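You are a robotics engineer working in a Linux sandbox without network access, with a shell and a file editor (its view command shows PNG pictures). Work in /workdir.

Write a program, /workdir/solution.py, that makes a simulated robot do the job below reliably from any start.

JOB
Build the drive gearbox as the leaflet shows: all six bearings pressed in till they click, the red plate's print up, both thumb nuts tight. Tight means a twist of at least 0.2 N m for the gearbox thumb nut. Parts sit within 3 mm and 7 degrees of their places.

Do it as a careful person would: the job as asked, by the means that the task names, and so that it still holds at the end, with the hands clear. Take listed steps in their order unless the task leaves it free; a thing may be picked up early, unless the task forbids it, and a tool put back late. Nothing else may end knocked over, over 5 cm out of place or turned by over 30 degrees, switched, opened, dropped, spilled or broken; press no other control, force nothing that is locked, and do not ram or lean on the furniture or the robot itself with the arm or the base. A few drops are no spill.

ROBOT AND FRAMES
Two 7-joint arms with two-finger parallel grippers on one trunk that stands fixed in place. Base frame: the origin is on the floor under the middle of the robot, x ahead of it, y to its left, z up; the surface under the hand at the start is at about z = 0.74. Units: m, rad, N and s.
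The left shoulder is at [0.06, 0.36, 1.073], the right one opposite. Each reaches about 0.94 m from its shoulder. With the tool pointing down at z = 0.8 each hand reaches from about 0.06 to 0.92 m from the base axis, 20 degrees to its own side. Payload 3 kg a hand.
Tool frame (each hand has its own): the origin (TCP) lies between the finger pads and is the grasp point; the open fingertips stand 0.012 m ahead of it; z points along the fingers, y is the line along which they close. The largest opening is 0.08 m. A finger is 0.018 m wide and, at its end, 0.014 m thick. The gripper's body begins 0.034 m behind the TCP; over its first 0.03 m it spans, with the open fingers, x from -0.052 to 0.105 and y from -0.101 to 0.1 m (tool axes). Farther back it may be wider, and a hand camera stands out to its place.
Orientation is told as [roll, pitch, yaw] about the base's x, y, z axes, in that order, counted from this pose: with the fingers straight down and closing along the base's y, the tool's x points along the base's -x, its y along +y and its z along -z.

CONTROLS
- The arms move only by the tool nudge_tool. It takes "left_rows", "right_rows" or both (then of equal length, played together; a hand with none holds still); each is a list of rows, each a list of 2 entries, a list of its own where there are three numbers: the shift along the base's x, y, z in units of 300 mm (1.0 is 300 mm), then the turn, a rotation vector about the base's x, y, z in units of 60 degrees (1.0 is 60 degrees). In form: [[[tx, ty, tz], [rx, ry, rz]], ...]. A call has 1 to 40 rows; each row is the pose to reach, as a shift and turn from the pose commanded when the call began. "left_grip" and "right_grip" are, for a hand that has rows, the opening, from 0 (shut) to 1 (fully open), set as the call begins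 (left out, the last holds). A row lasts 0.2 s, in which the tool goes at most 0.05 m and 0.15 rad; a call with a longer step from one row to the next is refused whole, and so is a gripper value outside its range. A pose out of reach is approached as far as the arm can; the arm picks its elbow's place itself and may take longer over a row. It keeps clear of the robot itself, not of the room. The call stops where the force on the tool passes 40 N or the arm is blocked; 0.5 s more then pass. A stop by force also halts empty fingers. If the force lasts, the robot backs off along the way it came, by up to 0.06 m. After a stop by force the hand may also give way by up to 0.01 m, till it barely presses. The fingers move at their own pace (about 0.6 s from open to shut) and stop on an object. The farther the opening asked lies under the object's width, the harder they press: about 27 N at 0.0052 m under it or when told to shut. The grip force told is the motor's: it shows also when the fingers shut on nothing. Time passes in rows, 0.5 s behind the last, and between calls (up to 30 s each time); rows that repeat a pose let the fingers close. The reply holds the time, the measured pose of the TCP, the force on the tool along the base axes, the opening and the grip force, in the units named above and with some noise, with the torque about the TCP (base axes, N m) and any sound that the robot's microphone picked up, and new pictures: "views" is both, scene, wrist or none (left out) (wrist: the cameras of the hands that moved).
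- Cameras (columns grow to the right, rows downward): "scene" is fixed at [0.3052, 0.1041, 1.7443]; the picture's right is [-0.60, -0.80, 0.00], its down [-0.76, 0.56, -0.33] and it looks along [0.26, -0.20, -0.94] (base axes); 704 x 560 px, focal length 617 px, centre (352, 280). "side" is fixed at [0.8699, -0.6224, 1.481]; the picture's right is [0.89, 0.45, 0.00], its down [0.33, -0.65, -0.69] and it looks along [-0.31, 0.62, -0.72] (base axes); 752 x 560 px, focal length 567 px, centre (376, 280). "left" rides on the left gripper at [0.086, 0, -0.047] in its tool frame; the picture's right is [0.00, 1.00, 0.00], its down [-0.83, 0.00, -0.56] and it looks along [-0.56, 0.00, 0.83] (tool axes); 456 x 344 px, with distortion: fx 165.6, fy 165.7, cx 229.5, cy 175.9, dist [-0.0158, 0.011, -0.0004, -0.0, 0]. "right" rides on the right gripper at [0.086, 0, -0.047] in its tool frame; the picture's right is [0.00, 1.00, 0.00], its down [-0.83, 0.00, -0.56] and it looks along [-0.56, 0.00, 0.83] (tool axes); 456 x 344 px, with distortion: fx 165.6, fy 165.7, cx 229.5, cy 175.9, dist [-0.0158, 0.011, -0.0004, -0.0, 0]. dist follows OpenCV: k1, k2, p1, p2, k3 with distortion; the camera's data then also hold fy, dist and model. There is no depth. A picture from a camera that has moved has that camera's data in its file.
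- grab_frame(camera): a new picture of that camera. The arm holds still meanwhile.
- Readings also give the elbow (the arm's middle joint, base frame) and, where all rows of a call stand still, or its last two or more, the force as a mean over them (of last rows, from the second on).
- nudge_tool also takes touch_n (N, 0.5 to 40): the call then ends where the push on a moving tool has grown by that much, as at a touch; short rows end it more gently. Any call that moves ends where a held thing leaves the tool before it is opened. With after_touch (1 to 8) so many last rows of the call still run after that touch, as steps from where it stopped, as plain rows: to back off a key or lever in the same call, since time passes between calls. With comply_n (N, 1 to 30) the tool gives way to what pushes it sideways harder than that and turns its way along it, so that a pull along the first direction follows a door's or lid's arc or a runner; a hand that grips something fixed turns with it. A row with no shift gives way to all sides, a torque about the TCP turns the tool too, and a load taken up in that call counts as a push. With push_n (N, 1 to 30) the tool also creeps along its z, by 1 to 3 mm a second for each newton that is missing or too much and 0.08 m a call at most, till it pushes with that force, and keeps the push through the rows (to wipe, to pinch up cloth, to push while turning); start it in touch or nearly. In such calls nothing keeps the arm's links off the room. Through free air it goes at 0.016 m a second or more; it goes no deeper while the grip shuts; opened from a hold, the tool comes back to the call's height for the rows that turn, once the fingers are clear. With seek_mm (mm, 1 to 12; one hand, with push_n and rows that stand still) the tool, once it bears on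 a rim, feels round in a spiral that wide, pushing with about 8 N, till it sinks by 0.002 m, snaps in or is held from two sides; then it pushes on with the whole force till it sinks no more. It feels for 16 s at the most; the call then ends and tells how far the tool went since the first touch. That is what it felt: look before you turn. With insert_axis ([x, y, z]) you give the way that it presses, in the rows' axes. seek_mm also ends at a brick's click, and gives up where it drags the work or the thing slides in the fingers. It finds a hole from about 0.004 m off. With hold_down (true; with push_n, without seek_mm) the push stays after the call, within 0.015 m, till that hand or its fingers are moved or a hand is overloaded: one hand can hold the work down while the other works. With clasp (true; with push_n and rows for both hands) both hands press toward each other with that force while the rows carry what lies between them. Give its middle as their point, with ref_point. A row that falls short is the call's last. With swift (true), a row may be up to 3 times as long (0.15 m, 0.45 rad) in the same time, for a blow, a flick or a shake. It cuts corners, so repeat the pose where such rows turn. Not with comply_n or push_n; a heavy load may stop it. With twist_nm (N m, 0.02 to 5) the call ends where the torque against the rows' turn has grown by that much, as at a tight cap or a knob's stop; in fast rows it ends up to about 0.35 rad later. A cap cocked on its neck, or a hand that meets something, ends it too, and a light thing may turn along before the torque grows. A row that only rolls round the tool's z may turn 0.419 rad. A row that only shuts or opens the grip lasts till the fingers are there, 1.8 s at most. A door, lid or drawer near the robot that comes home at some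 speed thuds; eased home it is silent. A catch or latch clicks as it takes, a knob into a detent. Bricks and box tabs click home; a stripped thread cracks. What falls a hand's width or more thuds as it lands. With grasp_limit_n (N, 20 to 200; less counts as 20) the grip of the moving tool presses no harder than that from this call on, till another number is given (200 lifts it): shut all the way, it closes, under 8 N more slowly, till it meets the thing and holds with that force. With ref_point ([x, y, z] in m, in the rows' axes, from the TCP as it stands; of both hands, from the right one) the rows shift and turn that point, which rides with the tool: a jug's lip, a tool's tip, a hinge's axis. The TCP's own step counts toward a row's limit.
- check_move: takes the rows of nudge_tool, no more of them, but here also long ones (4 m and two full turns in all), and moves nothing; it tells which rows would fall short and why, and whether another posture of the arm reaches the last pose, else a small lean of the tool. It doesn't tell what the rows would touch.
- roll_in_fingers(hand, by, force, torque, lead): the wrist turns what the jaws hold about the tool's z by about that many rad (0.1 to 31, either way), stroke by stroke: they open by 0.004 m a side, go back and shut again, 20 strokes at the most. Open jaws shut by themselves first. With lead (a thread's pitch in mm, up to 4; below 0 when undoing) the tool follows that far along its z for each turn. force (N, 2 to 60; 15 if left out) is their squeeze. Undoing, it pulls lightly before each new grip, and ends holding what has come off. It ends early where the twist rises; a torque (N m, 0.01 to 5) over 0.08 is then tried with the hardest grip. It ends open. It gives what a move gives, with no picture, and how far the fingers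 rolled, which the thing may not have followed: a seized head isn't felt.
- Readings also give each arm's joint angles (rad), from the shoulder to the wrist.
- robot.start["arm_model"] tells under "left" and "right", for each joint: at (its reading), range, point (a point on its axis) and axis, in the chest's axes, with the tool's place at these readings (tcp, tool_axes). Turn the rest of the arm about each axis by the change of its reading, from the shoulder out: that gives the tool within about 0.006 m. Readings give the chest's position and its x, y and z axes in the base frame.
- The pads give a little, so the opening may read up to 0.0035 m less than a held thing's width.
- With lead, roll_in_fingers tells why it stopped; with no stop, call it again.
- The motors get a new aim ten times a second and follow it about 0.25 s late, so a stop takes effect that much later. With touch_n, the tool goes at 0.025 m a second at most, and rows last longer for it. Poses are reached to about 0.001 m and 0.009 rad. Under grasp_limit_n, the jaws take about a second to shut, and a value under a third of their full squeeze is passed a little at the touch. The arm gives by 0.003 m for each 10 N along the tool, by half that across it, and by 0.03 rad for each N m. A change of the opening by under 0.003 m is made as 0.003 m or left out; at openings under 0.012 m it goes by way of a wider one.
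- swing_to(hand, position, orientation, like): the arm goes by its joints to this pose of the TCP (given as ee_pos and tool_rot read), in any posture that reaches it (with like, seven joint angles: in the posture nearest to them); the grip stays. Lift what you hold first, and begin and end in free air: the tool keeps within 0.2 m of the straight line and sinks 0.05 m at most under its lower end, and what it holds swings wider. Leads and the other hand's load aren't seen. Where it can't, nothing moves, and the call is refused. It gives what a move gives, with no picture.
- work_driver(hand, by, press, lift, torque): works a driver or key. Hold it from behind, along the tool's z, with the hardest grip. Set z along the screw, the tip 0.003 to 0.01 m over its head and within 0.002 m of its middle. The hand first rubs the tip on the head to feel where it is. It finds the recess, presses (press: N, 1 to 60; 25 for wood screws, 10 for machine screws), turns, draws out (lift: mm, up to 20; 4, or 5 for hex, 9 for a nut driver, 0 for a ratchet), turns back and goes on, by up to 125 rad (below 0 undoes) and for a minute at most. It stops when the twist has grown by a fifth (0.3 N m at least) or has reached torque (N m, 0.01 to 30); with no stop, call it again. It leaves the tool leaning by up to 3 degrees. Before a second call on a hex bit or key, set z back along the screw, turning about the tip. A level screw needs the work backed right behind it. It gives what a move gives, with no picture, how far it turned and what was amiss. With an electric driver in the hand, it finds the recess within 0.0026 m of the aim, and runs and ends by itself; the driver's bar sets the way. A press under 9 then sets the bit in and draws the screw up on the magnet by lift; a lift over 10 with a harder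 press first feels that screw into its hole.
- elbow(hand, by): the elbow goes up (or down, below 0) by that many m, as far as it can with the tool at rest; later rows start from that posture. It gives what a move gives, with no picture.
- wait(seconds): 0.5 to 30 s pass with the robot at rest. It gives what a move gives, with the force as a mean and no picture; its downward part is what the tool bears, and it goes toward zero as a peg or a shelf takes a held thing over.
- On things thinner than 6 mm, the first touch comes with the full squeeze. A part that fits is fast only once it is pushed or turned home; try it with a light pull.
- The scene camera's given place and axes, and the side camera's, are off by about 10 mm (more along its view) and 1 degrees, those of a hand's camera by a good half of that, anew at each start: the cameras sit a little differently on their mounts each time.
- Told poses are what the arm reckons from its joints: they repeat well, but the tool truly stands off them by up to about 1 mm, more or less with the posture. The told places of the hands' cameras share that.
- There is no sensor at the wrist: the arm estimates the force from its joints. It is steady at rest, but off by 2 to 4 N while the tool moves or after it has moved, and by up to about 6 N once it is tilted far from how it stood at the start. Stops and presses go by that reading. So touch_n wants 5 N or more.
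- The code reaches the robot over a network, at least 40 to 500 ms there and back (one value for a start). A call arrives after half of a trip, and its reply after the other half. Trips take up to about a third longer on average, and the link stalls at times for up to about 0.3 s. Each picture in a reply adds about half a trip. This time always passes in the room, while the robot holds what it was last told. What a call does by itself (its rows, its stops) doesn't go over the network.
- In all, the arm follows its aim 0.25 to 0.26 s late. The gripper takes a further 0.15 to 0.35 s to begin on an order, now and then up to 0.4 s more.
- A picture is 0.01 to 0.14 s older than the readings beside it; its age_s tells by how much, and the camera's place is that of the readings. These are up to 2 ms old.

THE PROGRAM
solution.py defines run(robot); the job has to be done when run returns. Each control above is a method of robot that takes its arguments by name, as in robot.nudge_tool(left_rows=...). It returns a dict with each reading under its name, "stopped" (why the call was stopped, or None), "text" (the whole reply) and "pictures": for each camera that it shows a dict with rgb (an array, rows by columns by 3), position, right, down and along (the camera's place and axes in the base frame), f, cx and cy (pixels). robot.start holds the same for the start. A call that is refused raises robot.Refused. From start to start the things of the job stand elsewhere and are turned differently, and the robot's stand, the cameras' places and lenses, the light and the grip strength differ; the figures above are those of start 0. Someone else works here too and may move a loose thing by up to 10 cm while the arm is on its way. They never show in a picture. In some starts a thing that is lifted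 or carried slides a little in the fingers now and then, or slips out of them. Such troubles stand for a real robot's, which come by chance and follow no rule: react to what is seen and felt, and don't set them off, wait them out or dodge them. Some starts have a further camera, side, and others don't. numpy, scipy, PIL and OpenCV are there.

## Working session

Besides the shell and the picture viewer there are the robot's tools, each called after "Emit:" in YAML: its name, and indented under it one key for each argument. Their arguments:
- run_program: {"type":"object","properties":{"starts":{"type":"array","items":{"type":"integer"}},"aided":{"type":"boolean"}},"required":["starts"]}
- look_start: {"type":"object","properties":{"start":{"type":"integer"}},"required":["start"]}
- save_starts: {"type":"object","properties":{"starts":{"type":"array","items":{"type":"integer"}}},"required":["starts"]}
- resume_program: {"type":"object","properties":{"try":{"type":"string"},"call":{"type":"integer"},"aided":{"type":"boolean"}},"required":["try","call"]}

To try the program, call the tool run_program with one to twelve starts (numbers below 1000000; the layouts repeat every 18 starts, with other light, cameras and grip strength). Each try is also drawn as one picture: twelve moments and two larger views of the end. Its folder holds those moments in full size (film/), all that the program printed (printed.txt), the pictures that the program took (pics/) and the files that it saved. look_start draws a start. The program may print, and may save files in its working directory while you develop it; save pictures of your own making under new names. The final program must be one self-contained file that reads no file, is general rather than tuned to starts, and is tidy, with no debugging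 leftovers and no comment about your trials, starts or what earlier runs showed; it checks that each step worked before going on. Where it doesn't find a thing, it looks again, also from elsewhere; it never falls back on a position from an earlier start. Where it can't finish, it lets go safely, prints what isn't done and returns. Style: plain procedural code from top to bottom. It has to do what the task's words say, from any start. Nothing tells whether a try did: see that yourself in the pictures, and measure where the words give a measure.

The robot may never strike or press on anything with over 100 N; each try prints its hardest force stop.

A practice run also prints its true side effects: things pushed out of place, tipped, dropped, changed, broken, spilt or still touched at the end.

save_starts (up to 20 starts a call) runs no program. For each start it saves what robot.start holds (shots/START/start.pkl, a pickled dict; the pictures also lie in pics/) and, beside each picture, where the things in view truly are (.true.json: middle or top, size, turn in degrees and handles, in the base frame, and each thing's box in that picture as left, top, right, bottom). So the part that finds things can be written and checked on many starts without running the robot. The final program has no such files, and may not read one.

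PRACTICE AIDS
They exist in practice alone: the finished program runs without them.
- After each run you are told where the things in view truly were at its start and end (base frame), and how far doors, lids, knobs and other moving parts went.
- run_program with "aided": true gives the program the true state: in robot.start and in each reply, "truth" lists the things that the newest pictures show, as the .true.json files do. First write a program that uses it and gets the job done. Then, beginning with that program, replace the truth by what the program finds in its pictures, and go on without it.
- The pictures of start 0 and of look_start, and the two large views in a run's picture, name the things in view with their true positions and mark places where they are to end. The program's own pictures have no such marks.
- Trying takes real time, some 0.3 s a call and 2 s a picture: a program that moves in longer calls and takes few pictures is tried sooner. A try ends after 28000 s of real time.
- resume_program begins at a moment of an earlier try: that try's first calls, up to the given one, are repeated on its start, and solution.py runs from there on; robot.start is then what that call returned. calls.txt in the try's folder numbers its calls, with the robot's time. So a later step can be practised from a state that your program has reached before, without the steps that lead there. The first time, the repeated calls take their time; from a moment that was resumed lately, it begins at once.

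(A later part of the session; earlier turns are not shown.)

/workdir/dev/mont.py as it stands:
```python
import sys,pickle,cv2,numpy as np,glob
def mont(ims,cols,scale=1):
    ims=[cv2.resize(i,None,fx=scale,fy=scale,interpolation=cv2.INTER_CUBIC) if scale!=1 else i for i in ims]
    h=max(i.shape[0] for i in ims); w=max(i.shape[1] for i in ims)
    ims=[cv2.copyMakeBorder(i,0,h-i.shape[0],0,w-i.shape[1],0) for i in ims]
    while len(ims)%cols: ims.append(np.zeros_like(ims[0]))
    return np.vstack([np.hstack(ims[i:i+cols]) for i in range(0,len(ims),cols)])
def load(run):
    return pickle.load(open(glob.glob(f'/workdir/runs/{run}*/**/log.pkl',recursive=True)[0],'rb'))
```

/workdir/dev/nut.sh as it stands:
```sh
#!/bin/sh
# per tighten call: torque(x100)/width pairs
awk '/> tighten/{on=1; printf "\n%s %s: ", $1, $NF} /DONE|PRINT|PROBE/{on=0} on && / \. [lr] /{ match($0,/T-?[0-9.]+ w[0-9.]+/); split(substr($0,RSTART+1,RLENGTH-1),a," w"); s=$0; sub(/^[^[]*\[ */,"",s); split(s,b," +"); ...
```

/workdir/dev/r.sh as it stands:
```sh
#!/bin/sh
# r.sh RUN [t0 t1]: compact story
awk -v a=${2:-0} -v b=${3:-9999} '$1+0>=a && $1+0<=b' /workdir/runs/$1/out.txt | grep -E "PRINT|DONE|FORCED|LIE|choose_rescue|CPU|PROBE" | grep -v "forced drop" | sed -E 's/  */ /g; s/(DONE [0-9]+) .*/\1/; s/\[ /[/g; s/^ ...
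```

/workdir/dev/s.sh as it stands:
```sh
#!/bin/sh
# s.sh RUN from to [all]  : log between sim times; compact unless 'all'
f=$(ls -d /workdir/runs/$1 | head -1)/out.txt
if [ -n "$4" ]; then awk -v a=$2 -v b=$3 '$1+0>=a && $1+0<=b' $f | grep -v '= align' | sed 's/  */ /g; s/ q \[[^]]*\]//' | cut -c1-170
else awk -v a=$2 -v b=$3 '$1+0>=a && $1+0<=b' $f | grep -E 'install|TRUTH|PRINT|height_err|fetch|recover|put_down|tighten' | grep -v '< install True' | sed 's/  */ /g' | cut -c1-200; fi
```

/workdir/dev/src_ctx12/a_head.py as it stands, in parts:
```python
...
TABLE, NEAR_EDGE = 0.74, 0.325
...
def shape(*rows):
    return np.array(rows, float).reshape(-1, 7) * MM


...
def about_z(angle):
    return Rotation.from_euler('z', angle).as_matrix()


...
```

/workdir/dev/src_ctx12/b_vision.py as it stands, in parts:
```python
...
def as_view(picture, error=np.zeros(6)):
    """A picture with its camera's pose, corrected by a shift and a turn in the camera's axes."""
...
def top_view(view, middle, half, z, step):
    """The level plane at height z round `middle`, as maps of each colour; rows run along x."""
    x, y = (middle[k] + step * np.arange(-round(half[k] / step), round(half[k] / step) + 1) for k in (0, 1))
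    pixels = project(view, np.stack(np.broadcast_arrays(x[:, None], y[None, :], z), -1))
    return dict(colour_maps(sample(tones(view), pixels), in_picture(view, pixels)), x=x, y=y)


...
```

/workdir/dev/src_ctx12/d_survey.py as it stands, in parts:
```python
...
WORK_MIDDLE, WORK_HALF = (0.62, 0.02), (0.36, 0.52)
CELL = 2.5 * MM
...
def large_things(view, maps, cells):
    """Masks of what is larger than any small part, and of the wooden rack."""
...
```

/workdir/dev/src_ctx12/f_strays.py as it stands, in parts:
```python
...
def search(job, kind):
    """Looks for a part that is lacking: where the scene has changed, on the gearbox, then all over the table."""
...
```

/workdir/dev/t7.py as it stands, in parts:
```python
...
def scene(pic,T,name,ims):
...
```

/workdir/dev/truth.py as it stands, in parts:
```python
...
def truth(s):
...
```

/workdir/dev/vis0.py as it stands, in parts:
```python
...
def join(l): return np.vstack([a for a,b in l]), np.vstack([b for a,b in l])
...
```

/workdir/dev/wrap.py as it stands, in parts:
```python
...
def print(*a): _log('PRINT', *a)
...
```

```bash
cd /workdir; W=150 dev/r.sh 036_start259 250 1300 | head -50
```

```text
272 PRINT Step 4: the short shaft slipped in the fingers.
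306 LIE short shaft [597.5 140. 764.4] tilt 180 score 0.71 []
306 = rescue -> left[597.5 140. 776.4 1208.6 -523.6 0. ] final 1.04 c4.9
363 LIE short shaft [430.2 335.3 745.6] tilt 88 score 0.66 []
381 LIE short shaft [578.8 32.5 759.9] tilt 97 score 0.26 []
398 LIE short shaft [615.7 79.1 750.8] tilt 87 score 0.20 []
398 = rescue -> left[433.8 338.8 756.7 -2360.8 -523.6 0. ] final 1.01 c1.2
450 LIE short shaft [434.1 347.1 763.9] tilt 179 score 0.69 []
450 = rescue -> left[434.2 347.1 761.9 -2645.9 -523.6 0. ] final 1.04 c4.7
505 LIE short shaft [439.2 356.5 746.7] tilt 88 score 0.72 []
505 = rescue -> left[442.7 352.9 753.9 -811.3 0. 0. ] final 0.04 c4.3
551 LIE short shaft [435.2 319.2 746.5] tilt 88 score 0.64 []
569 LIE short shaft [483.5 46.5 759.8] tilt 89 score 0.36 []
588 LIE short shaft [435.8 318.8 746.1] tilt 87 score 0.71 []
604 LIE short shaft [435.5 319. 746.4] tilt 88 score 0.68 []
604 = rescue -> left[440. 320.7 757.2 -2839.6 -523.6 0. ] final 1.01 c2.2
663 LIE short shaft [430.5 336.7 764.2] tilt 180 score 0.69 []
663 = rescue -> left[430.5 336.8 772.2 -2708.5 -523.6 0. ] final 1.05 c4.6
686 PRINT Step 4: stopped in row 14 (left hand): the held thing left the tool
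706 LIE short shaft [428.6 362.2 746.5] tilt 89 score 0.68 []
706 = rescue -> left[427.3 367. 753.9 -1310.9 0. 0. ] final 0.01 c4.9
753 LIE short shaft [458.2 376.2 746.3] tilt 90 score 0.74 []
753 = rescue -> left[460. 380.9 756.7 -1953.2 -523.6 0. ] final 1.05 c2.5
807 LIE short shaft [431.9 368.5 764. ] tilt 180 score 0.65 []
825 LIE short shaft [483.4 47.1 760.7] tilt 89 score 0.33 []
844 LIE short shaft [431.9 368.1 763.8] tilt 180 score 0.69 []
861 LIE short shaft [431.8 368.2 764.1] tilt 180 score 0.69 []
861 = rescue -> left[431.9 368.5 772. -2481.9 -523.6 0. ] final 1.04 c4.8
918 LIE short shaft [430.8 362.5 746.8] tilt 87 score 0.72 []
918 = rescue -> left[427.4 366.1 757. -812.3 523.6 0. ] final 0.57 c6.0
965 LIE short shaft [418.9 397. 746.4] tilt 90 score 0.69 []
965 = rescue -> left[417.4 392.3 756.9 1256. -523.6 0. ] final 1.04 c1.7
976 PRINT Step 4: the arm fell short.
1000.1 LIE short shaft [418.8 396.8 745.7] tilt 89 score 0.62 []
1017.9 LIE short shaft [483.5 46.3 759.5] tilt 90 score 0.36 []
1036.4 LIE short shaft [418.8 396.8 746.1] tilt 89 score 0.64 []
1036.4 = rescue -> left[417.3 392. 756.7 1253.2 -523.6 0. ] final 1.04 c4.3
1092.3 LIE short shaft [410.6 375.9 764.1] tilt 179 score 0.71 []
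1092.3 = rescue -> left[410.6 375.9 762.1 -1721.6 -523.6 0. ] final 1.06 c4.7
1147.8 LIE short shaft [466.2 466. 746.5] tilt 89 score 0.84 []
1147.8 = rescue -> left[470.8 463.9 757.1 -439.5 261.8 0. ] final 0.28 c4.8
1195.3 LIE short shaft [535.5 418.1 747. ] tilt 89 score 0.72 []
1195.3 = rescue -> left[539.8 420.7 757.6 -2589.2 -523.6 0. ] final 1.03 c1.6
1247.6 LIE short shaft [550.9 427.1 764. ] tilt 179 score 0.80 []
1247.6 = rescue -> left[550.9 427. 772. -2141.7 -523.6 0. ] final 1.04 c4.8
```

```bash
cd /workdir; grep -E "picture|LIE" runs/036_start249/out.txt | awk '$1>395 && $1<420' | cut -c1-100; grep -E "picture|LIE" runs/036_start259/out.txt | awk '$1>272 && $1<310' | cut -c1-100; cat dev/pics.py | head -40
```

```text
 398.7    # picture 40 scene call 225
 404.2      # picture 41 right call 228
 408.3      # picture 42 right call 231
 412.4      # picture 43 right call 234
 416.6      # picture 44 right call 237
 416.6      LIE short shaft [441.6 -11.7 763.9] tilt 180 head 17 score 0.81 []
 272.2      # picture 30 left call 169
 290.1    # picture 31 scene call 178
 295.2      # picture 32 left call 181
 298.9      # picture 33 left call 184
 302.4      # picture 34 left call 187
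 306.1      # picture 35 left call 190
 306.1      LIE short shaft [597.5 140.  764.4] tilt 180 head -81 score 0.71 []
import sys; sys.path.insert(0,'/workdir/dev')
from mont import *
def pic(L,i):
    p=dict(L[i]['pic']); p['rgb']=cv2.imdecode(p['rgb'],1); return p
if __name__=='__main__':
    ims=[]; cols=3; scale=1
    for a in sys.argv[2:]:
        if a.startswith('c='): cols=int(a[2:]); continue
        if a.startswith('s='): scale=float(a[2:]); continue
        run,idx=a.split(':'); L=pickle.load(open(f'/workdir/runs/{run}/log.pkl','rb'))
        for i in idx.split(','):
            im=pic(L,int(i))['rgb'][:,:,::-1].copy(); cv2.putText(im,f'{run[4:]}:{i}',(3,12),0,0.4,(0,255,255),1); ims.append(im)
    cv2.imwrite('/workdir/v/'+sys.argv[1]+'.png',mont(ims,cols,scale))
```

```bash
cd /workdir; W=170 dev/r.sh 036_start252 600 1900 | head -60; dev/s.sh 036_start252 640 680 all | cut -c1-190 | tail -32
```

```text
607 DONE 13
641 DONE 14
677 PRINT Step 15: stopped in row 1 (right hand): the force on the tool passed its limit at 45 N 
701 LIE plate [597.4 61.6 752.5] tilt 6 score 1.06 []
717 LIE plate [597.4 61.7 752.4] tilt 6 score 1.08 []
717 = rescue -> left[599.7 81.7 757.5 -112.9 0. 0. ] final 0.01 c0.9
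764 LIE plate [590.5 81.8 753.5] tilt 7 score 1.05 []
780 LIE plate [590.6 82. 753.3] tilt 7 score 1.07 []
780 = rescue -> left[599.1 100.2 758.6 -3578.1 0. 0. ] final 0.02 c0.9
833 LIE plate [570. 83.3 753.3] tilt 7 score 1.05 []
850 LIE plate [570. 83.4 753.2] tilt 7 score 1.06 []
850 = rescue -> left[580. 100.9 758.5 -3659.5 -261.8 0. ] final -0.23 c1.1
903 LIE plate [569.4 83. 753.7] tilt 7 score 1.04 []
921 LIE plate [569.4 83.1 753.2] tilt 7 score 1.06 []
921 = rescue -> left[579.5 100.6 758.5 -3661.7 0. 0. ] final 0.04 c0.8
975 LIE plate [570.3 102.7 754.6] tilt 7 score 1.06 []
991 LIE plate [570.3 102.6 754.5] tilt 7 score 1.06 []
991 = rescue -> left[579.6 120.4 760. -3623.4 -261.8 0. ] final -0.22 c1.4
1045.5 LIE plate [610.2 122.9 757.7] tilt 9 score 1.03 []
1045.5 = rescue -> left[618.4 141.1 763.8 -3566.6 -261.8 0. ] final -0.23 c1.3
1060.2 PRINT Step 15: the fingers do not get round the plate.
1083.3 LIE plate [609.9 123. 757.4] tilt 9 score 1.03 []
1083.3 = rescue -> left[618.1 141.2 763.6 -423.3 0. 0. ] final -0.03 c1.8
1099.7 PRINT Step 15: the fingers do not get round the plate.
1122.0 LIE plate [609.9 122.8 757.4] tilt 9 score 1.02 []
1122.0 = rescue -> left[618.1 141. 763.5 -422.8 261.8 0. ] final 0.23 c1.4
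1139.0 PRINT Step 15: the fingers do not get round the plate.
1161.3 LIE plate [609.3 122.7 757.2] tilt 9 score 1.03 []
1161.3 = rescue -> left[617.2 141.1 763.3 -408.9 0. 0. ] final -0.03 c1.8
1177.2 PRINT Step 15: the fingers do not get round the plate.
1200.6 LIE plate [609.2 122.7 757. ] tilt 9 score 1.03 []
1200.6 = rescue -> left[601.3 104.4 757. -3550.6 -261.8 0. ] final -0.24 c1.3
1251.6 LIE plate [601.5 120.2 756.8] tilt 9 score 1.04 []
1251.6 = rescue -> left[603.7 140.1 762.8 -107.8 0. 0. ] final 0.03 c1.4
1267.9 PRINT Step 15: the fingers do not get round the plate.
1290.9 LIE plate [601.4 120.1 756.8] tilt 9 score 1.05 []
1290.9 = rescue -> left[603.5 140. 762.8 -106.7 0. 0. ] final 0.02 c1.2
1307.1 PRINT Step 15: the fingers do not get round the plate.
1328.8 LIE plate [601.3 120. 756.8] tilt 9 score 1.05 []
1328.8 = rescue -> left[599.2 100.1 756.8 -106.6 0. 0. ] final 0.02 c1.3
1379.1 LIE plate [580.2 140. 758.6] tilt 10 score 1.03 []
1379.1 = rescue -> left[580.7 160. 764.9 -3170.1 0. 0. ] final -0.04 c1.4
1393.6 PRINT Step 15: stopped in row 1 (left hand): the force on the tool passed its limit at 40 N 
1417.1 LIE plate [344.8 -241.2 792.3] tilt 26 score 0.46 []
1435.1 LIE plate [504.7 -95.8 829.5] tilt 31 score 0.13 []
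1453.0 LIE plate [592.8 173.7 765.2] tilt 30 score 0.16 []
1480.6 LIE plate [440.6 56.7 749.4] tilt 15 score 0.56 []
1499.5 LIE plate [581.4 -5.3 769.7] tilt 10 score 0.34 []
1516.8 LIE plate [605. -182.8 781.9] tilt 18 score 0.50 []
1542.7 LIE plate [567. -181.9 741.7] tilt 0 score 0.12 []
1560.2 LIE plate [326.3 120.5 796.9] tilt 36 score 0.40 []
1578.7 LIE plate [609.4 125.8 787.8] tilt 25 score 0.40 []
1604.2 LIE plate [1038.9 198.6 748.1] tilt 7 score 0.46 []
1621.9 LIE plate [995.5 209.9 772.9] tilt 18 score 0.51 []
1637.9 LIE plate [1009.8 467. 745. ] tilt 2 score 0.46 []
1654.7 LIE plate [1013.6 439.2 748.3] tilt 9 score 0.44 []
1671.4 LIE plate [510.2 210.4 751.8] tilt 14 score 0.54 []
1689.8 LIE plate [667.7 223.3 757.1] tilt 15 score 0.35 []
1706.8 LIE plate [993.6 -12.1 747.8] tilt 8 score 0.44 []
1726.3 LIE plate [349.4 215.7 750.2] tilt 14 score 0.46 []
 650.0 . r 4 [759.2 -63.5 770.8] [-5. 2. 0.] F [-0.5 -0.4 1.7] T-0.01 w27.4 g0 
 651.4 . r 2 [758.3 -63.8 768.4] [-5. 2. -2.] F [0.1 0.2 0.7] T-0.06 w27.4 g0 
 652.5 . r 2 [758.2 -63.8 768.6] [-5. 2. -2.] F [ 0. 0. -0.4] T-0.14 w17.0 g32 
 653.8 offset [ 0. -20.2 -14.4 -1570.8] 0.017
 653.8 > put_down 0
 653.8 . r 2 [758.8 -64.2 779.7] [-3. 2. -2.] F [ 0. 0.6 -4.4] T0.01 w17.0 g32 
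 654.9 = free_place 0 -> [ 600. 80. 754.4 -116.3 0. 0. ]
 654.9 . r 14 [600.3 79.9 776.5] [ 0. 6. -115.] F [ 0.2 -0.4 -2.4] T-0.07 w17.0 g32 
 658.9 . r 16 {'touch_n': 7} [600.3 80. 767.3] [ 0. 6. -115.] F [ 0.7 -1. -1.9] T0.06 w17.0 g32 ['stopped in row 9 (']
 661.2 > let_go
 661.2 . r 4 [600.5 79.9 767.3] [ 0. 6. -115.] F [ 1.2 -1.4 -0.7] T-0.02 w25.9 g0 
 663.1 . r 2 [599.9 80.2 778.1] [ 0. 6. -115.] F [ 1.2 -1.3 -2. ] T-0.10 w25.9 g0 
 664.1 < put_down [ 598. 59.9 740. -1685.8]
 664.1 . r 4 [600.2 80.1 840.4] [ 0. 4. -115.] F [-1. 0. -1.9] T-0.14 w25.9 g0 
 665.5 > install plate@MID
 665.5 = choose plate@MID -> (plate/right[ 600.3 80. 753.9 3026.6 0. 0. ] c0.5 1.496)
 665.5 > look_at plate/right[ 600.3 80. 753.9 3026.6 0. 0. ] c0.5
 665.5 . r 24 [600.3 79.6 830. ] [ 2. 2. 3030.] F [-0.4 -1.3 0.1] T-0.09 w25.9 g0 
 671.0 . r 1 [600.2 80. 830.1] [ 2. 2. 3028.] F [-0.6 -0.3 -0.3] T-0.04 w25.9 g0 
 671.8 # picture 50 right call 395
 671.8 = find_slab plate [ 598. 59.9 740. -1685.8] 0.02 -> ([ 591.7 57.6 740. -1640.4] 0.6987)
 671.8 < look_at True
 671.8 > take plate/right[ 600.3 80. 753.9 3026.6 0. 0. ] c0.5
 671.8 . r 5 [594.9 79.3 772.4] [ -3. 1. 3077.] F [-0.7 -2.1 6.6] T0.02 w25.8 g0 
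 674.2 . r 4 [595.6 80. 771.4] [ -17. 0. 3079.] F [-5.4 -5.5 24.4] T0.15 w25.3 g0 
 675.6 . r 1 [595.9 80.2 771.2] [ -24. 0. 3080.] F [-7.9 -6.6 33.5] T0.19 w25.0 g0 
 676.4 . r 1 [597.2 80.1 771.2] [ -31. -4. 3082.] F [-0.5 -1.2 3. ] T0.05 w25.8 g0 ['stopped in row 1 (right hand): the force on the tool passed its limit at 45 N (the re
 677.3 PRINT Step 15: stopped in row 1 (right hand): the force on the tool passed its limit at 45 N (the readings are from after the stop); the commanded pose is now the 
 677.3 > recover
 677.3 . r 6 [596.3 81.1 859.1] [ -26. 0. 3081.] F [-0.4 0.7 -1.4] T-0.17 w25.9 g0 
 679.1 > search plate
 679.1 . r 4 [596.9 80.5 979.9] [ -26. 1. 3081.] F [ 0.2 0.5 -1.6] T-0.05 w25.9 g0 
```

```bash
cd /workdir; python dev/pics.py a 036_start249:41,42,43,44 036_start259:32,33 c=3; grep -E "picture" runs/036_start252/out.txt | awk '$1>600 && $1<725' | cut -c1-60; python dev/pics.py b 036_start252:50,52,53,54,55,56 c=3; python dev/pics.py c 036_start255:32,37,38 c=3
```

```text
 609.9      # picture 47 right call 363
 622.0      # picture 48 right call 370
 647.8        # picture 49 right call 382
 671.8      # picture 50 right call 395
 684.3    # picture 51 scene call 403
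 690.6      # picture 52 left call 406
 694.1      # picture 53 left call 409
 697.8      # picture 54 left call 412
 701.4      # picture 55 left call 415
 706.9      # picture 56 left call 418
 710.5      # picture 57 left call 421
 714.1      # picture 58 left call 424
 717.7      # picture 59 left call 427
  File "/workdir/dev/pics.py", line 12, in <module>
    im=pic(L,int(i))['rgb'][:,:,::-1].copy(); cv2.putText(im,f'{run[4:]}:{i}',(3,12),0,0.4,(0,255,255),1); ims.append(im)
       ~~~^^^^^^^^^^
  File "/workdir/dev/pics.py", line 4, in pic
    p=dict(L[i]['pic']); p['rgb']=cv2.imdecode(p['rgb'],1); return p
           ~^^^
IndexError: list index out of range
```

View /workdir/v/a.png

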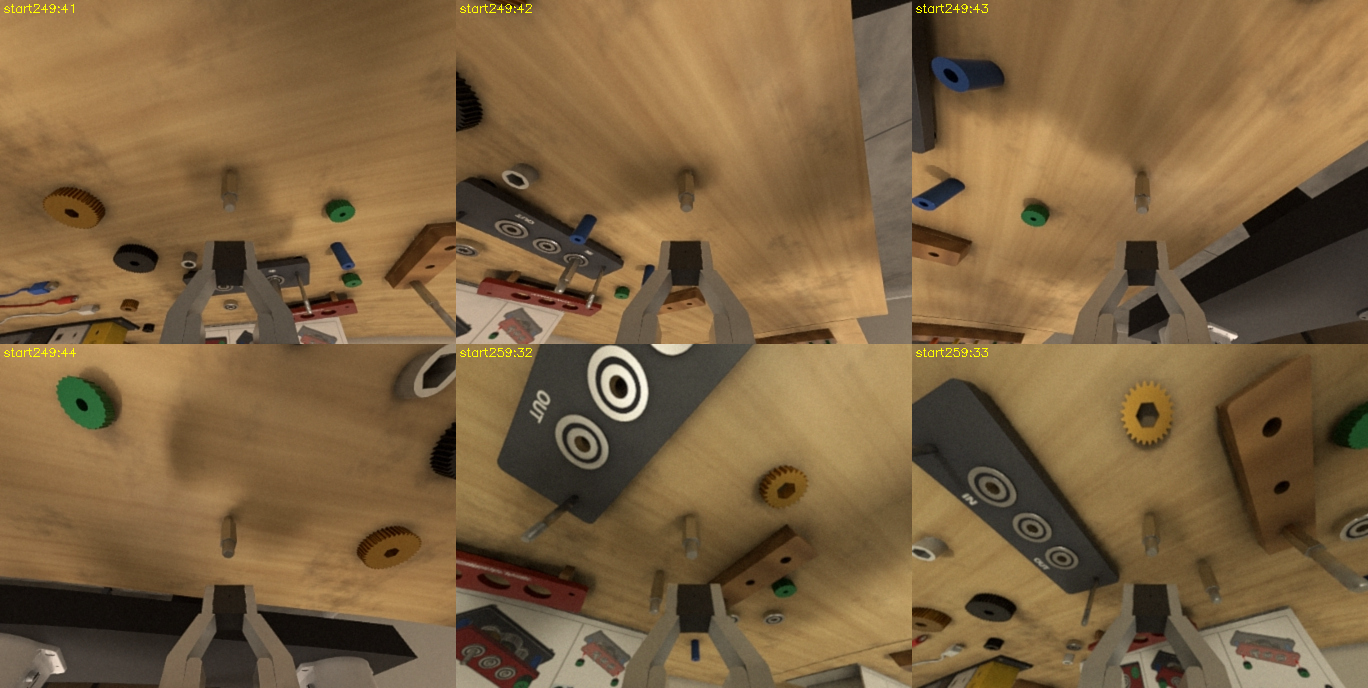

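View /workdir/v/b.png

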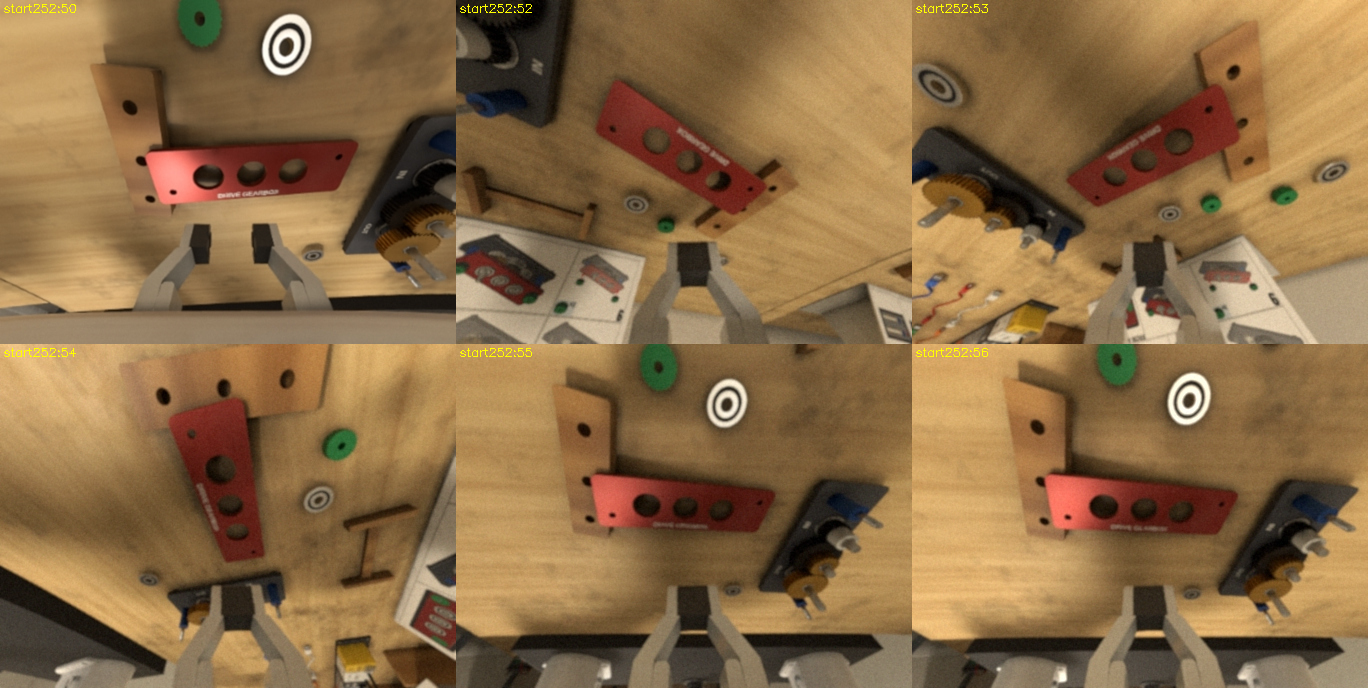

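View /workdir/v/c.png

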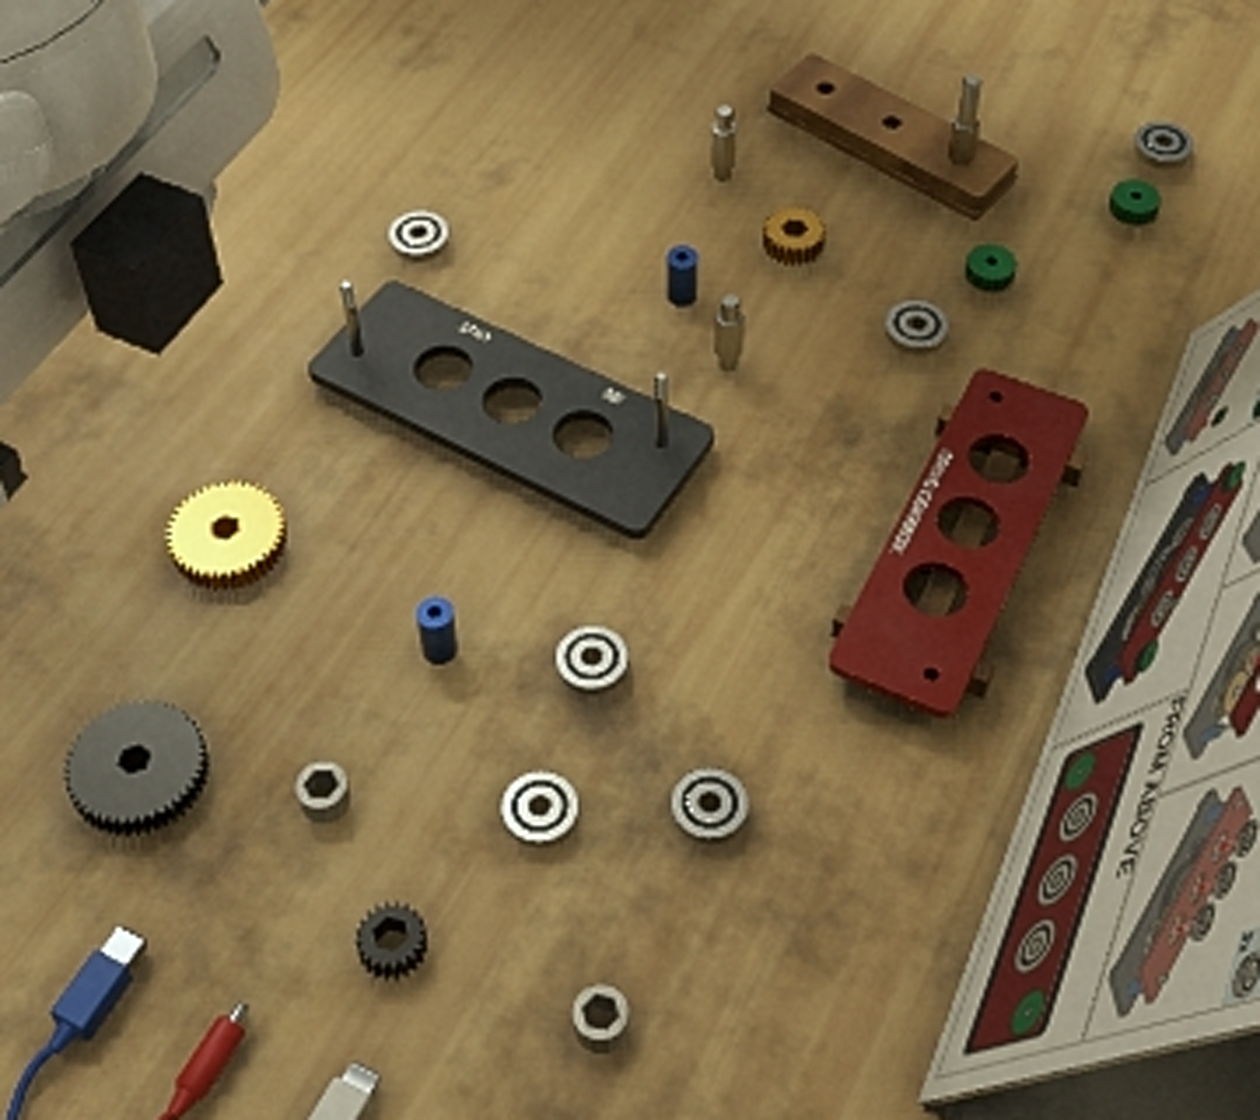

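```bash
cd /workdir; cat > dev/t49.py <<'E'
import re,glob,sys,numpy as np
for f in sorted(glob.glob('runs/03[0-6]*/out.txt')+glob.glob('runs/02[5-9]*/out.txt')):
    last=None; place=None; out=[]
    for l in open(f):
        m=re.search(r'LIE short shaft \[(.*?)\] tilt (\d+) head (-?\d+) score ([\d.]+) (.*)',l)
        if m and float(m[4])>0.5:
            tilt,head=int(m[2]),int(m[3]); 
            if tilt<20 or tilt>160: 
                out.append('U' if tilt<20 else 'D'); last='stand'; place=None
            else:
                if last=='stand' and place is not None: out.append('lie%+d'%round(np.cos(np.radians(head)-place)*10))
                else: out.append('lie?')
                last='lie'; place=None
        m=re.search(r'= free_place (\S+) -> \[(.*?)\]',l)
        if m and float(m[1])>0.9: place=float(m[2].split()[3])/1000
        if 'left the tool' in l and 'PRINT' in l: place=None
    if out: print(f[5:18],' '.join(out))
E
python dev/t49.py; ls runs/036_start255/pics | tail -12; ls runs/036_start252/pics | head -3; cat dev/t3[0-9].py | grep -c . ; ls dev
```

```text
025_start200/ lie? D
025_start202/ lie? lie? lie? D
025_start207/ lie? lie? D
025_start3/ou lie? D
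026_start215/ lie? lie? D
036_start249/ lie? D lie-10 lie? D D D lie+10 D D D lie+10 D D lie+10 lie? D lie-10 D lie-10 D lie? D lie+10 lie? D D D lie+10 D D D lie+10 D lie-10 D D lie? D lie-10 lie? D D D lie+10 D D D lie+10
036_start250/ D lie+10 D lie+10 D lie+10 U
036_start259/ D lie+10 D lie+10 lie? lie? lie? D lie? lie? D D D lie+10 lie? lie? lie? D lie+10 lie? D lie-10 D lie+10 lie? D lie+10 lie? D lie+10 lie? D lie-10 lie? lie? D lie+10 lie? D lie+10 lie? D lie+10 lie? D lie-10 lie?
262_left.json
262_left.png
265_left.json
265_left.png
269_left.json
269_left.png
272_left.json
272_left.png
275_left.json
275_left.png
278_left.json
278_left.png
000_left.json
000_left.png
000_right.json
51
c1.py
c10.py
c2.py
c3.py
c4.py
c5.py
c6.py
c7.py
c8.py
c9.py
cal013.pkl
cal3l.npy
cal3r.npy
e1.py
e10.py
e11.py
e2.py
e3.py
e4.py
e5.py
e6.py
e7.py
e8.py
e9.py
ed.py
lie.py
mont.py
names.py
nut.sh
pics.py
r.sh
replay.py
s.sh
slips.py
src_ctx10
src_ctx12
src_ctx5
src_ctx6
src_ctx7
src_ctx8
src_ctx9
t1.py
t10.py
t11.py
t12.py
t13.py
t14.py
t15.py
t16.py
t17.py
t18.py
t19.py
t2.py
t20.py
t21.py
t22.py
t23.py
t24.py
t25.py
t26.py
t27.py
t28.py
t29.py
t3.py
t30.py
t31.py
t32.py
t33.py
t4.py
t40.py
t41.py
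t42.py
t43.py
t44.py
t45.py
t46.py
t47.py
t48.py
t49.py
t5.py
t6.py
t7.py
t8.py
t9.py
truth.py
vis0.py
wrap.py
x1.py
x2.py
x3.py
x4.py
x5.py
x6.py
x7.py
x8.py
x9.py
xlib.py
```

```bash
cd /workdir; for d in runs/025_start200 runs/025_start202 runs/025_start207 runs/025_start3 runs/026_start215; do echo $d; grep -E "LIE short shaft|DONE [45] " $d/out.txt | sed 's/  */ /g; s/array//g' | cut -c1-330; done; grep -n "ONE_WAY_UP =" dev/src_ctx*/*.py; cat dev/truth.py | head -30; cat $(ls shots/0/pics/*scene*.true.json shots/0/*scene*.true.json 2>/dev/null | head -1) | python -c "
import json,sys
d=json.load(sys.stdin)
for t in (d if isinstance(d,list) else d.get('things',d)):
    if 'shaft' in t['name']: print(t)"
```

```text
runs/025_start200
 229.7 DONE 4 short shaft@IN [('short gear shaft', [0.648, 0.091, 0.77], [0.746, 0.794], -25.0, 0)]
 265.9 LIE short shaft [581.4 137. 745.8] tilt 89 head -146 score 0.77 [([0.582, 0.139, 0.746], 90, 125.0)]
 314.9 LIE short shaft [412.7 293.9 763.3] tilt 180 head 84 score 0.78 [([0.412, 0.294, 0.764], 0, 129.0)]
 344.8 DONE 5 short shaft@MID [('short gear shaft', [0.652, 0.051, 0.77], [0.746, 0.794], -166.0, 0)]
runs/025_start202
 289.1 LIE short shaft [435.9 171.5 747.2] tilt 89 head -6 score 0.69 [([0.435, 0.17, 0.746], 90, 84.0)]
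 311.5 LIE short shaft [435.4 168.6 751. ] tilt 86 head -8 score 0.71 [([0.435, 0.17, 0.746], 90, 84.0)]
 335.1 LIE short shaft [436.1 171.1 746.9] tilt 90 head -6 score 0.67 [([0.435, 0.17, 0.746], 90, 84.0)]
 393.7 LIE short shaft [402.1 -8.5 765.4] tilt 179 head -104 score 0.72 [([0.401, -0.009, 0.764], 180, 176.0)]
 430.6 DONE 4 short shaft@IN [('short gear shaft', [0.407, 0.094, 0.77], [0.746, 0.794], 157.0, 180)]
 465.0 DONE 5 short shaft@MID [('short gear shaft', [0.447, 0.088, 0.77], [0.746, 0.794], -141.0, 0)]
runs/025_start207
 274.5 DONE 4 short shaft@IN [('short gear shaft', [0.44, -0.24, 0.77], [0.746, 0.794], 178.0, 0)]
 317.3 LIE short shaft [ 511.9 -189. 746. ] tilt 90 head 170 score 0.80 [([0.512, -0.187, 0.746], 90, -101.0)]
 366.5 LIE short shaft [ 540.8 -139.9 746.1] tilt 90 head 4 score 0.76 [([0.54, -0.138, 0.746], 90, -87.0)]
 418.0 LIE short shaft [ 597.1 -112.1 763.4] tilt 179 head 27 score 0.84 [([0.597, -0.11, 0.764], 180, 40.0)]
 446.5 DONE 5 short shaft@MID [('short gear shaft', [0.481, -0.242, 0.77], [0.746, 0.794], 43.0, 180)]
runs/025_start3
 234.1 DONE 4 short shaft@IN [('short gear shaft', [0.59, -0.042, 0.77], [0.746, 0.794], 43.0, 0)]
 285.1 LIE short shaft [ 466.2 -168.5 746.3] tilt 91 head 47 score 0.83 [([0.467, -0.169, 0.746], 90, -43.0)]
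 333.4 LIE short shaft [ 395.7 -248.6 764.1] tilt 180 head -21 score 0.85 [([0.397, -0.249, 0.764], 180, 35.0)]
 364.7 DONE 5 short shaft@MID [('short gear shaft', [0.59, -0.083, 0.77], [0.746, 0.794], -15.0, 180)]
runs/026_start215
 606.5 LIE short shaft [654. 243.3 746.5] tilt 89 head -118 score 0.76 [([0.655, 0.243, 0.746], 90, -28.0)]
 657.8 LIE short shaft [502.9 305.2 745.6] tilt 90 head -122 score 0.62 [([0.503, 0.305, 0.746], 90, -32.0)]
 676.2 LIE short shaft [554.8 452. 765.1] tilt 0 head -134 score 0.41 [([0.555, 0.451, 0.773], 0, 87.0)]
 696.4 LIE short shaft [545.4 37.8 760.7] tilt 84 head -80 score 0.40 []
 755.0 LIE short shaft [408.9 277.8 763.8] tilt 179 head 72 score 0.61 [([0.409, 0.278, 0.764], 180, -19.0)]
 773.7 LIE short shaft [554.7 451.8 764.7] tilt 0 head -16 score 0.43 [([0.555, 0.451, 0.773], 0, 87.0)]
 794.2 LIE short shaft [534.6 49.7 752.7] tilt 63 head 37 score 0.31 []
dev/src_ctx10/a_head.py:98:ONE_WAY_UP = ('bearing', 'short shaft', 'long shaft', 'plate', 'nut')
dev/src_ctx12/a_head.py:98:ONE_WAY_UP = ('bearing', 'short shaft', 'long shaft', 'plate', 'nut')
dev/src_ctx7/a_head.py:97:ONE_WAY_UP = ('bearing', 'long shaft', 'plate')
dev/src_ctx8/a_head.py:97:ONE_WAY_UP = ('bearing', 'long shaft', 'plate')
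dev/src_ctx9/a_head.py:98:ONE_WAY_UP = ('bearing', 'short shaft', 'long shaft', 'plate', 'nut')
import json,glob,pickle,numpy as np
def truth(s):
    out=[]
    for f in sorted(glob.glob(f'/workdir/shots/{s}/pics/*.true.json')):
        d=json.load(open(f)); d=d if isinstance(d,list) else d.get('things',d)
        for t in d:
            p=t['centre']
            if not any(o['name']==t['name'] and np.allclose(o['p'],p,atol=2e-3) for o in out): out.append({**t,'p':p})
    return out
{'name': 'short gear shaft', 'centre': [0.616, -0.03, 0.764], 'size': [0.015, 0.013, 0.048], 'yaw': 147.0, 'tilt': 0, 'foot_top_z': [0.74, 0.788], 'box': [300, 288, 309, 303]}
{'name': 'short gear shaft', 'centre': [0.555, 0.093, 0.764], 'size': [0.015, 0.013, 0.048], 'yaw': -4.0, 'tilt': 0, 'foot_top_z': [0.74, 0.788], 'box': [258, 362, 267, 374]}
{'name': 'long gear shaft', 'centre': [0.671, 0.146, 0.78], 'size': [0.015, 0.013, 0.066], 'yaw': -103.0, 'tilt': 0, 'foot_top_z': [0.747, 0.813], 'box': [185, 318, 200, 334]}
```

```bash
cd /workdir; ls runs/036_start255/pics/*scene*.png; python - <<'E'
import cv2,glob,numpy as np
d='runs/036_start255/pics/'
sc=sorted(glob.glob(d+'*scene.png')); le=sorted(glob.glob(d+'*left.png'))
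a=np.hstack([cv2.imread(sc[1]),cv2.imread(sc[-1])])
b=np.hstack([cv2.imread(f) for f in le[-4:-1]]); b=np.pad(b,((0,0),(0,a.shape[1]-b.shape[1]),(0,0)))
cv2.imwrite('v/c.png',np.vstack([a,b]))
E
```

```text
runs/036_start255/pics/000_scene.png
runs/036_start255/pics/004_scene.png
runs/036_start255/pics/253_scene.png
```

View /workdir/v/c.png

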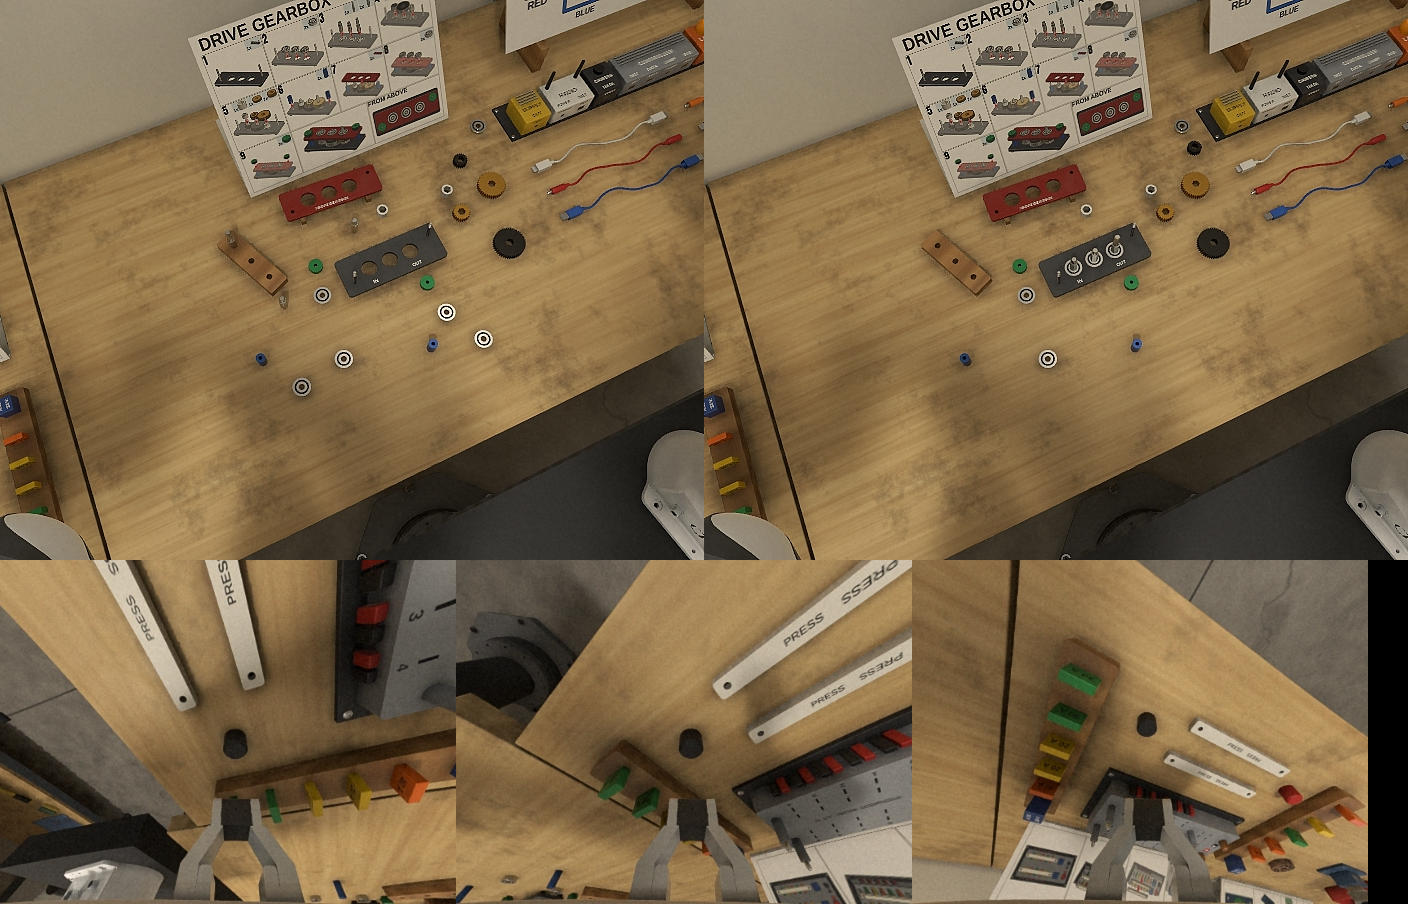

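```bash
cd /workdir; cat dev/replay.py | head -30; dev/s.sh 036_start252 1388 1400 all | cut -c1-200; dev/nut.sh 036_start258 2>&1 | tail -8 | cut -c1-250; nproc; cat > dev/t50.py <<'E'
import sys,glob,pickle,re,numpy as np,cv2
sys.path.insert(0,'/workdir/dev')
from multiprocessing import Pool
from truth import truth
src=''.join(open(f).read() for f in sorted(glob.glob('/workdir/src/*.py')))
exec(src)
def one(d):
    try: L=pickle.load(open(d+'/log.pkl','rb'))
    except Exception: return None
    s=int(d.split('start')[1]); sc=[l for l in L if l['cam']=='scene']
    if not sc: return None
    p=dict(sc[0]['pic']); p['rgb']=cv2.imdecode(p['rgb'],1)
    e=[l for l in open(d+'/out.txt') if ' errors ' in l]
    if not e: return None
    err=np.array(re.search(r"'scene': array\(\[(.*?)\]",e[-1])[1].split(','),float)/1000
    t=[t for t in truth(s%18) if 'long' in t['name']]
    return d,p,err,t[0]['centre'],t[0]['yaw']
if __name__=='__main__':
    R=[r for r in map(one,sorted(glob.glob('runs/028*')+glob.glob('runs/03[026]*'))) if r]
    pickle.dump(R,open('dev/racks.pkl','wb')); ims=[]
    for d,p,err,c,yaw in R:
        view=as_view(p,err)
        maps = top_view(view, np.add(WORK_MIDDLE, (0.05, 0)), np.add(WORK_HALF, (0.12, 0.1)), TABLE, CELL)
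        cells = np.stack(np.broadcast_arrays(maps['x'][:, None], maps['y'], TABLE), -1)
        large,rack=large_things(view,maps,cells)
        m=(cells[rack].mean(0)-c)[:2]@about_z(np.radians(yaw))[:2,:2]*1000 if rack.any() else None
        print(d[5:], None if m is None else m.round(), end=' | ')
E
python dev/t50.py
```

```text
# rebuild a job from a dev log at picture index i (for offline tests)
import sys,os; sys.path.insert(0,'/workdir/dev')
from pics import *
exec(''.join(open(f).read() for f in sorted(glob.glob('/workdir/src/*.py'))))
np.set_printoptions(precision=1,suppress=True,linewidth=200)
def getlog(run): return pickle.load(open(f'/workdir/runs/{run}/log.pkl','rb'))
def job_at(L,i):
    l=L[i]; errs={}
    for m in L[:i+1]:
        if m['err'] is not None: errs[m['cam']]=m['err']
    sc=[k for k in range(i+1) if L[k]['cam']=='scene'][-1]
    job=SimpleNamespace(busy=l['cam'] if l['cam']!='scene' else None,held=None,base=l['base'],base_known=True,parts=[],misses=[],lost={},setbacks=0,random=np.random.default_rng(0),done=list(LEAFLET[:l['done']]),calibrated=['left','right'],errors=errs,aim={h:np.zeros(6) for h in SIDES},touched=[],stand=np.zeros((0,3)),scenes=[pic(L,0),pic(L,sc)])
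    return job
def view_at(L,i):
    l=L[i]; v=as_view(pic(L,i),l['err'])
    if l['tool'] is not None:
        v.hand=hand_mask(v,l['tool'],l.get('w') or 0.0)
    return v
def draw(v,solids,pose,others=shape(),sc=4,half=45,centre=None):
    eye=(v.eye-pose[:3])@about_z(pose[3]); pts,_=contours(solids,eye); pts=pts[~hidden(pts,eye,np.vstack([solids,others]))]
    px=project(v,placed(pts,pose)); c=np.round(px.mean(0) if centre is None else centre).astype(int)
    im=cv2.copyMakeBorder(v.picture['rgb'],300,300,300,300,0)[c[1]+300-half:c[1]+300+half,c[0]+300-half:c[0]+300+half]
    im=cv2.resize(im,None,fx=sc,fy=sc,interpolation=cv2.INTER_CUBIC)[...,::-1].copy()
    for p in (px-c+half+.5)*sc-.5: cv2.circle(im,(int(round(p[0])),int(round(p[1]))),0,(0,255,255),-1)
    return im
1389.8 . l 2 [581.5 160. 769.8] [ 0. 2. 3119.] F [ 1.2 -0.5 2.6] T0.07 w25.9 g0 
1390.8 . l 4 [581.5 159.9 769.7] [ -5. 2. 3119.] F [-2.8 1. 14.5] T0.06 w26.2 g1 
1392.2 . l 2 [581.9 159.6 769.8] [ 0. 5. 3119.] F [-0.7 1. -0.3] T0.18 w17.3 g32 ['stopped in row 1 (left hand): the force on the tool passed its limit at 40 N (the readi
1393.6 PRINT Step 15: stopped in row 1 (left hand): the force on the tool passed its limit at 40 N (the readings are from after the stop); the commanded pose is now the m
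1393.6 > recover
1393.6 . l 6 [582.1 159.2 859.6] [ 0. 4. 3119.] F [ 1.1 0.6 -4.3] T-0.06 w17.3 g32 
1395.4 > search plate
1395.4 . l 4 [582.1 158.9 979.5] [ -2. 5. 3119.] F [ 0.1 1.7 -4.7] T-0.01 w17.3 g32 
1396.8 > swing left [ 300. 530. 1000. 0. 0. 0.]
1396.8 . l 0 [ 300.3 529.6 1000.1] [-4. 3. -4.] F [ 0.6 0.9 -1.7] T0.08 w17.3 g32 

886.4 stud: -4/48 [-1] [13] 15/48 -10/48 [-7] [-5] -8/48 3/48 [3] [-1] 0/48 3/48 [3] [-3] -6/44 7/44 [8] [9] 9/48 12/48 [15] [5] 9/48 -4/48 [-1] [-7] -10/48 -1/48 [3] [9] 8/48 7/48 [10] [7] 8/48 9/48 4/48 [3] [14] 15/44 -3/44 5/44 [6] [4] 4/48 -4/48 
1086.5 stud: 4/48 [5] [-10] -9/44 -8/44 [0] [-13] -11/48 -16/48 [-14] [-11] -10/48 -7/48 [1] [-11] -17/48 -3/48 [2] [-7] -7/48 -3/48 [-3] [-27] -16/48 6/48 [-3] [-8] -11/44 -11/44 [-3] [-6] 3/48 -10/48 [-15] [-8] -6/48 -10/48 -2/48 [-2] [-12] -12/48 
1424.7 stud: 6/48 [4] [4] 8/48 9/48 20/48 [1] [6] 5/48 21/44 14/48 [-10] [7] 10/48 6/41 14/48 [-6] [-10] -9/48 8/44 16/48 [2] [2] 14/48 20/44 18/48 [11] [3] -5/48 17/44 23/48 [2] [11] 20/48 30/44 19/48 [4] [-7] -3/48 11/44 26/48 [2] [4] 4/48 31/48 [9
2
028_start220 [  1. -40.] | 028_start221 [  1. -49.] | 028_start222 [ -1. -43.] | 028_start223 [  0. -45.] | 028_start224 [  3. -46.] | 028_start225 [  2. -47.] | 030_start226 [  1. -43.] | 030_start227 [  0. -43.] | 030_start228 [  3. -50.] | 030_start229 [  3. -37.] | 030_start230 [  4. -46.] | 030_start231 [  0. -44.] | 030_start232 [  2. -43.] | 030_start234 [  3. -37.] | 030_start235 [ -1. -46.] | 030_start236 [  1. -44.] | 030_start237 [  0. -37.] | 032_start229 [  3. -37.] | 032_start238 [  2. -51.] | 032_start239 [  4. -42.] | 032_start240 [  2. -40.] | 032_start241 [ -0. -44.] | 032_start242 [ -1. -39.] | 032_start243 [  4. -45.] | 032_start244 [  4. -45.] | 032_start245 [ -0. -41.] | 032_start246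 [  0. -46.] | 032_start247 [  1. -39.] | 032_start289 [  2. -47.] | 036_start229 [  3. -37.] | 036_start248 [ -2. -38.] | 036_start249 [  3. -44.] | 036_start250 [  0. -43.] | 036_start251 [ -1. -43.] | 036_start252 [-342. -235.] | 036_start254 [  3. -43.] | 036_start255 [ -1. -50.] | 036_start256 [  0. -38.] | 036_start257 [ -0. -45.] | 036_start258 [  1. -45.] | 036_start259 [ -0. -39.] | 
```

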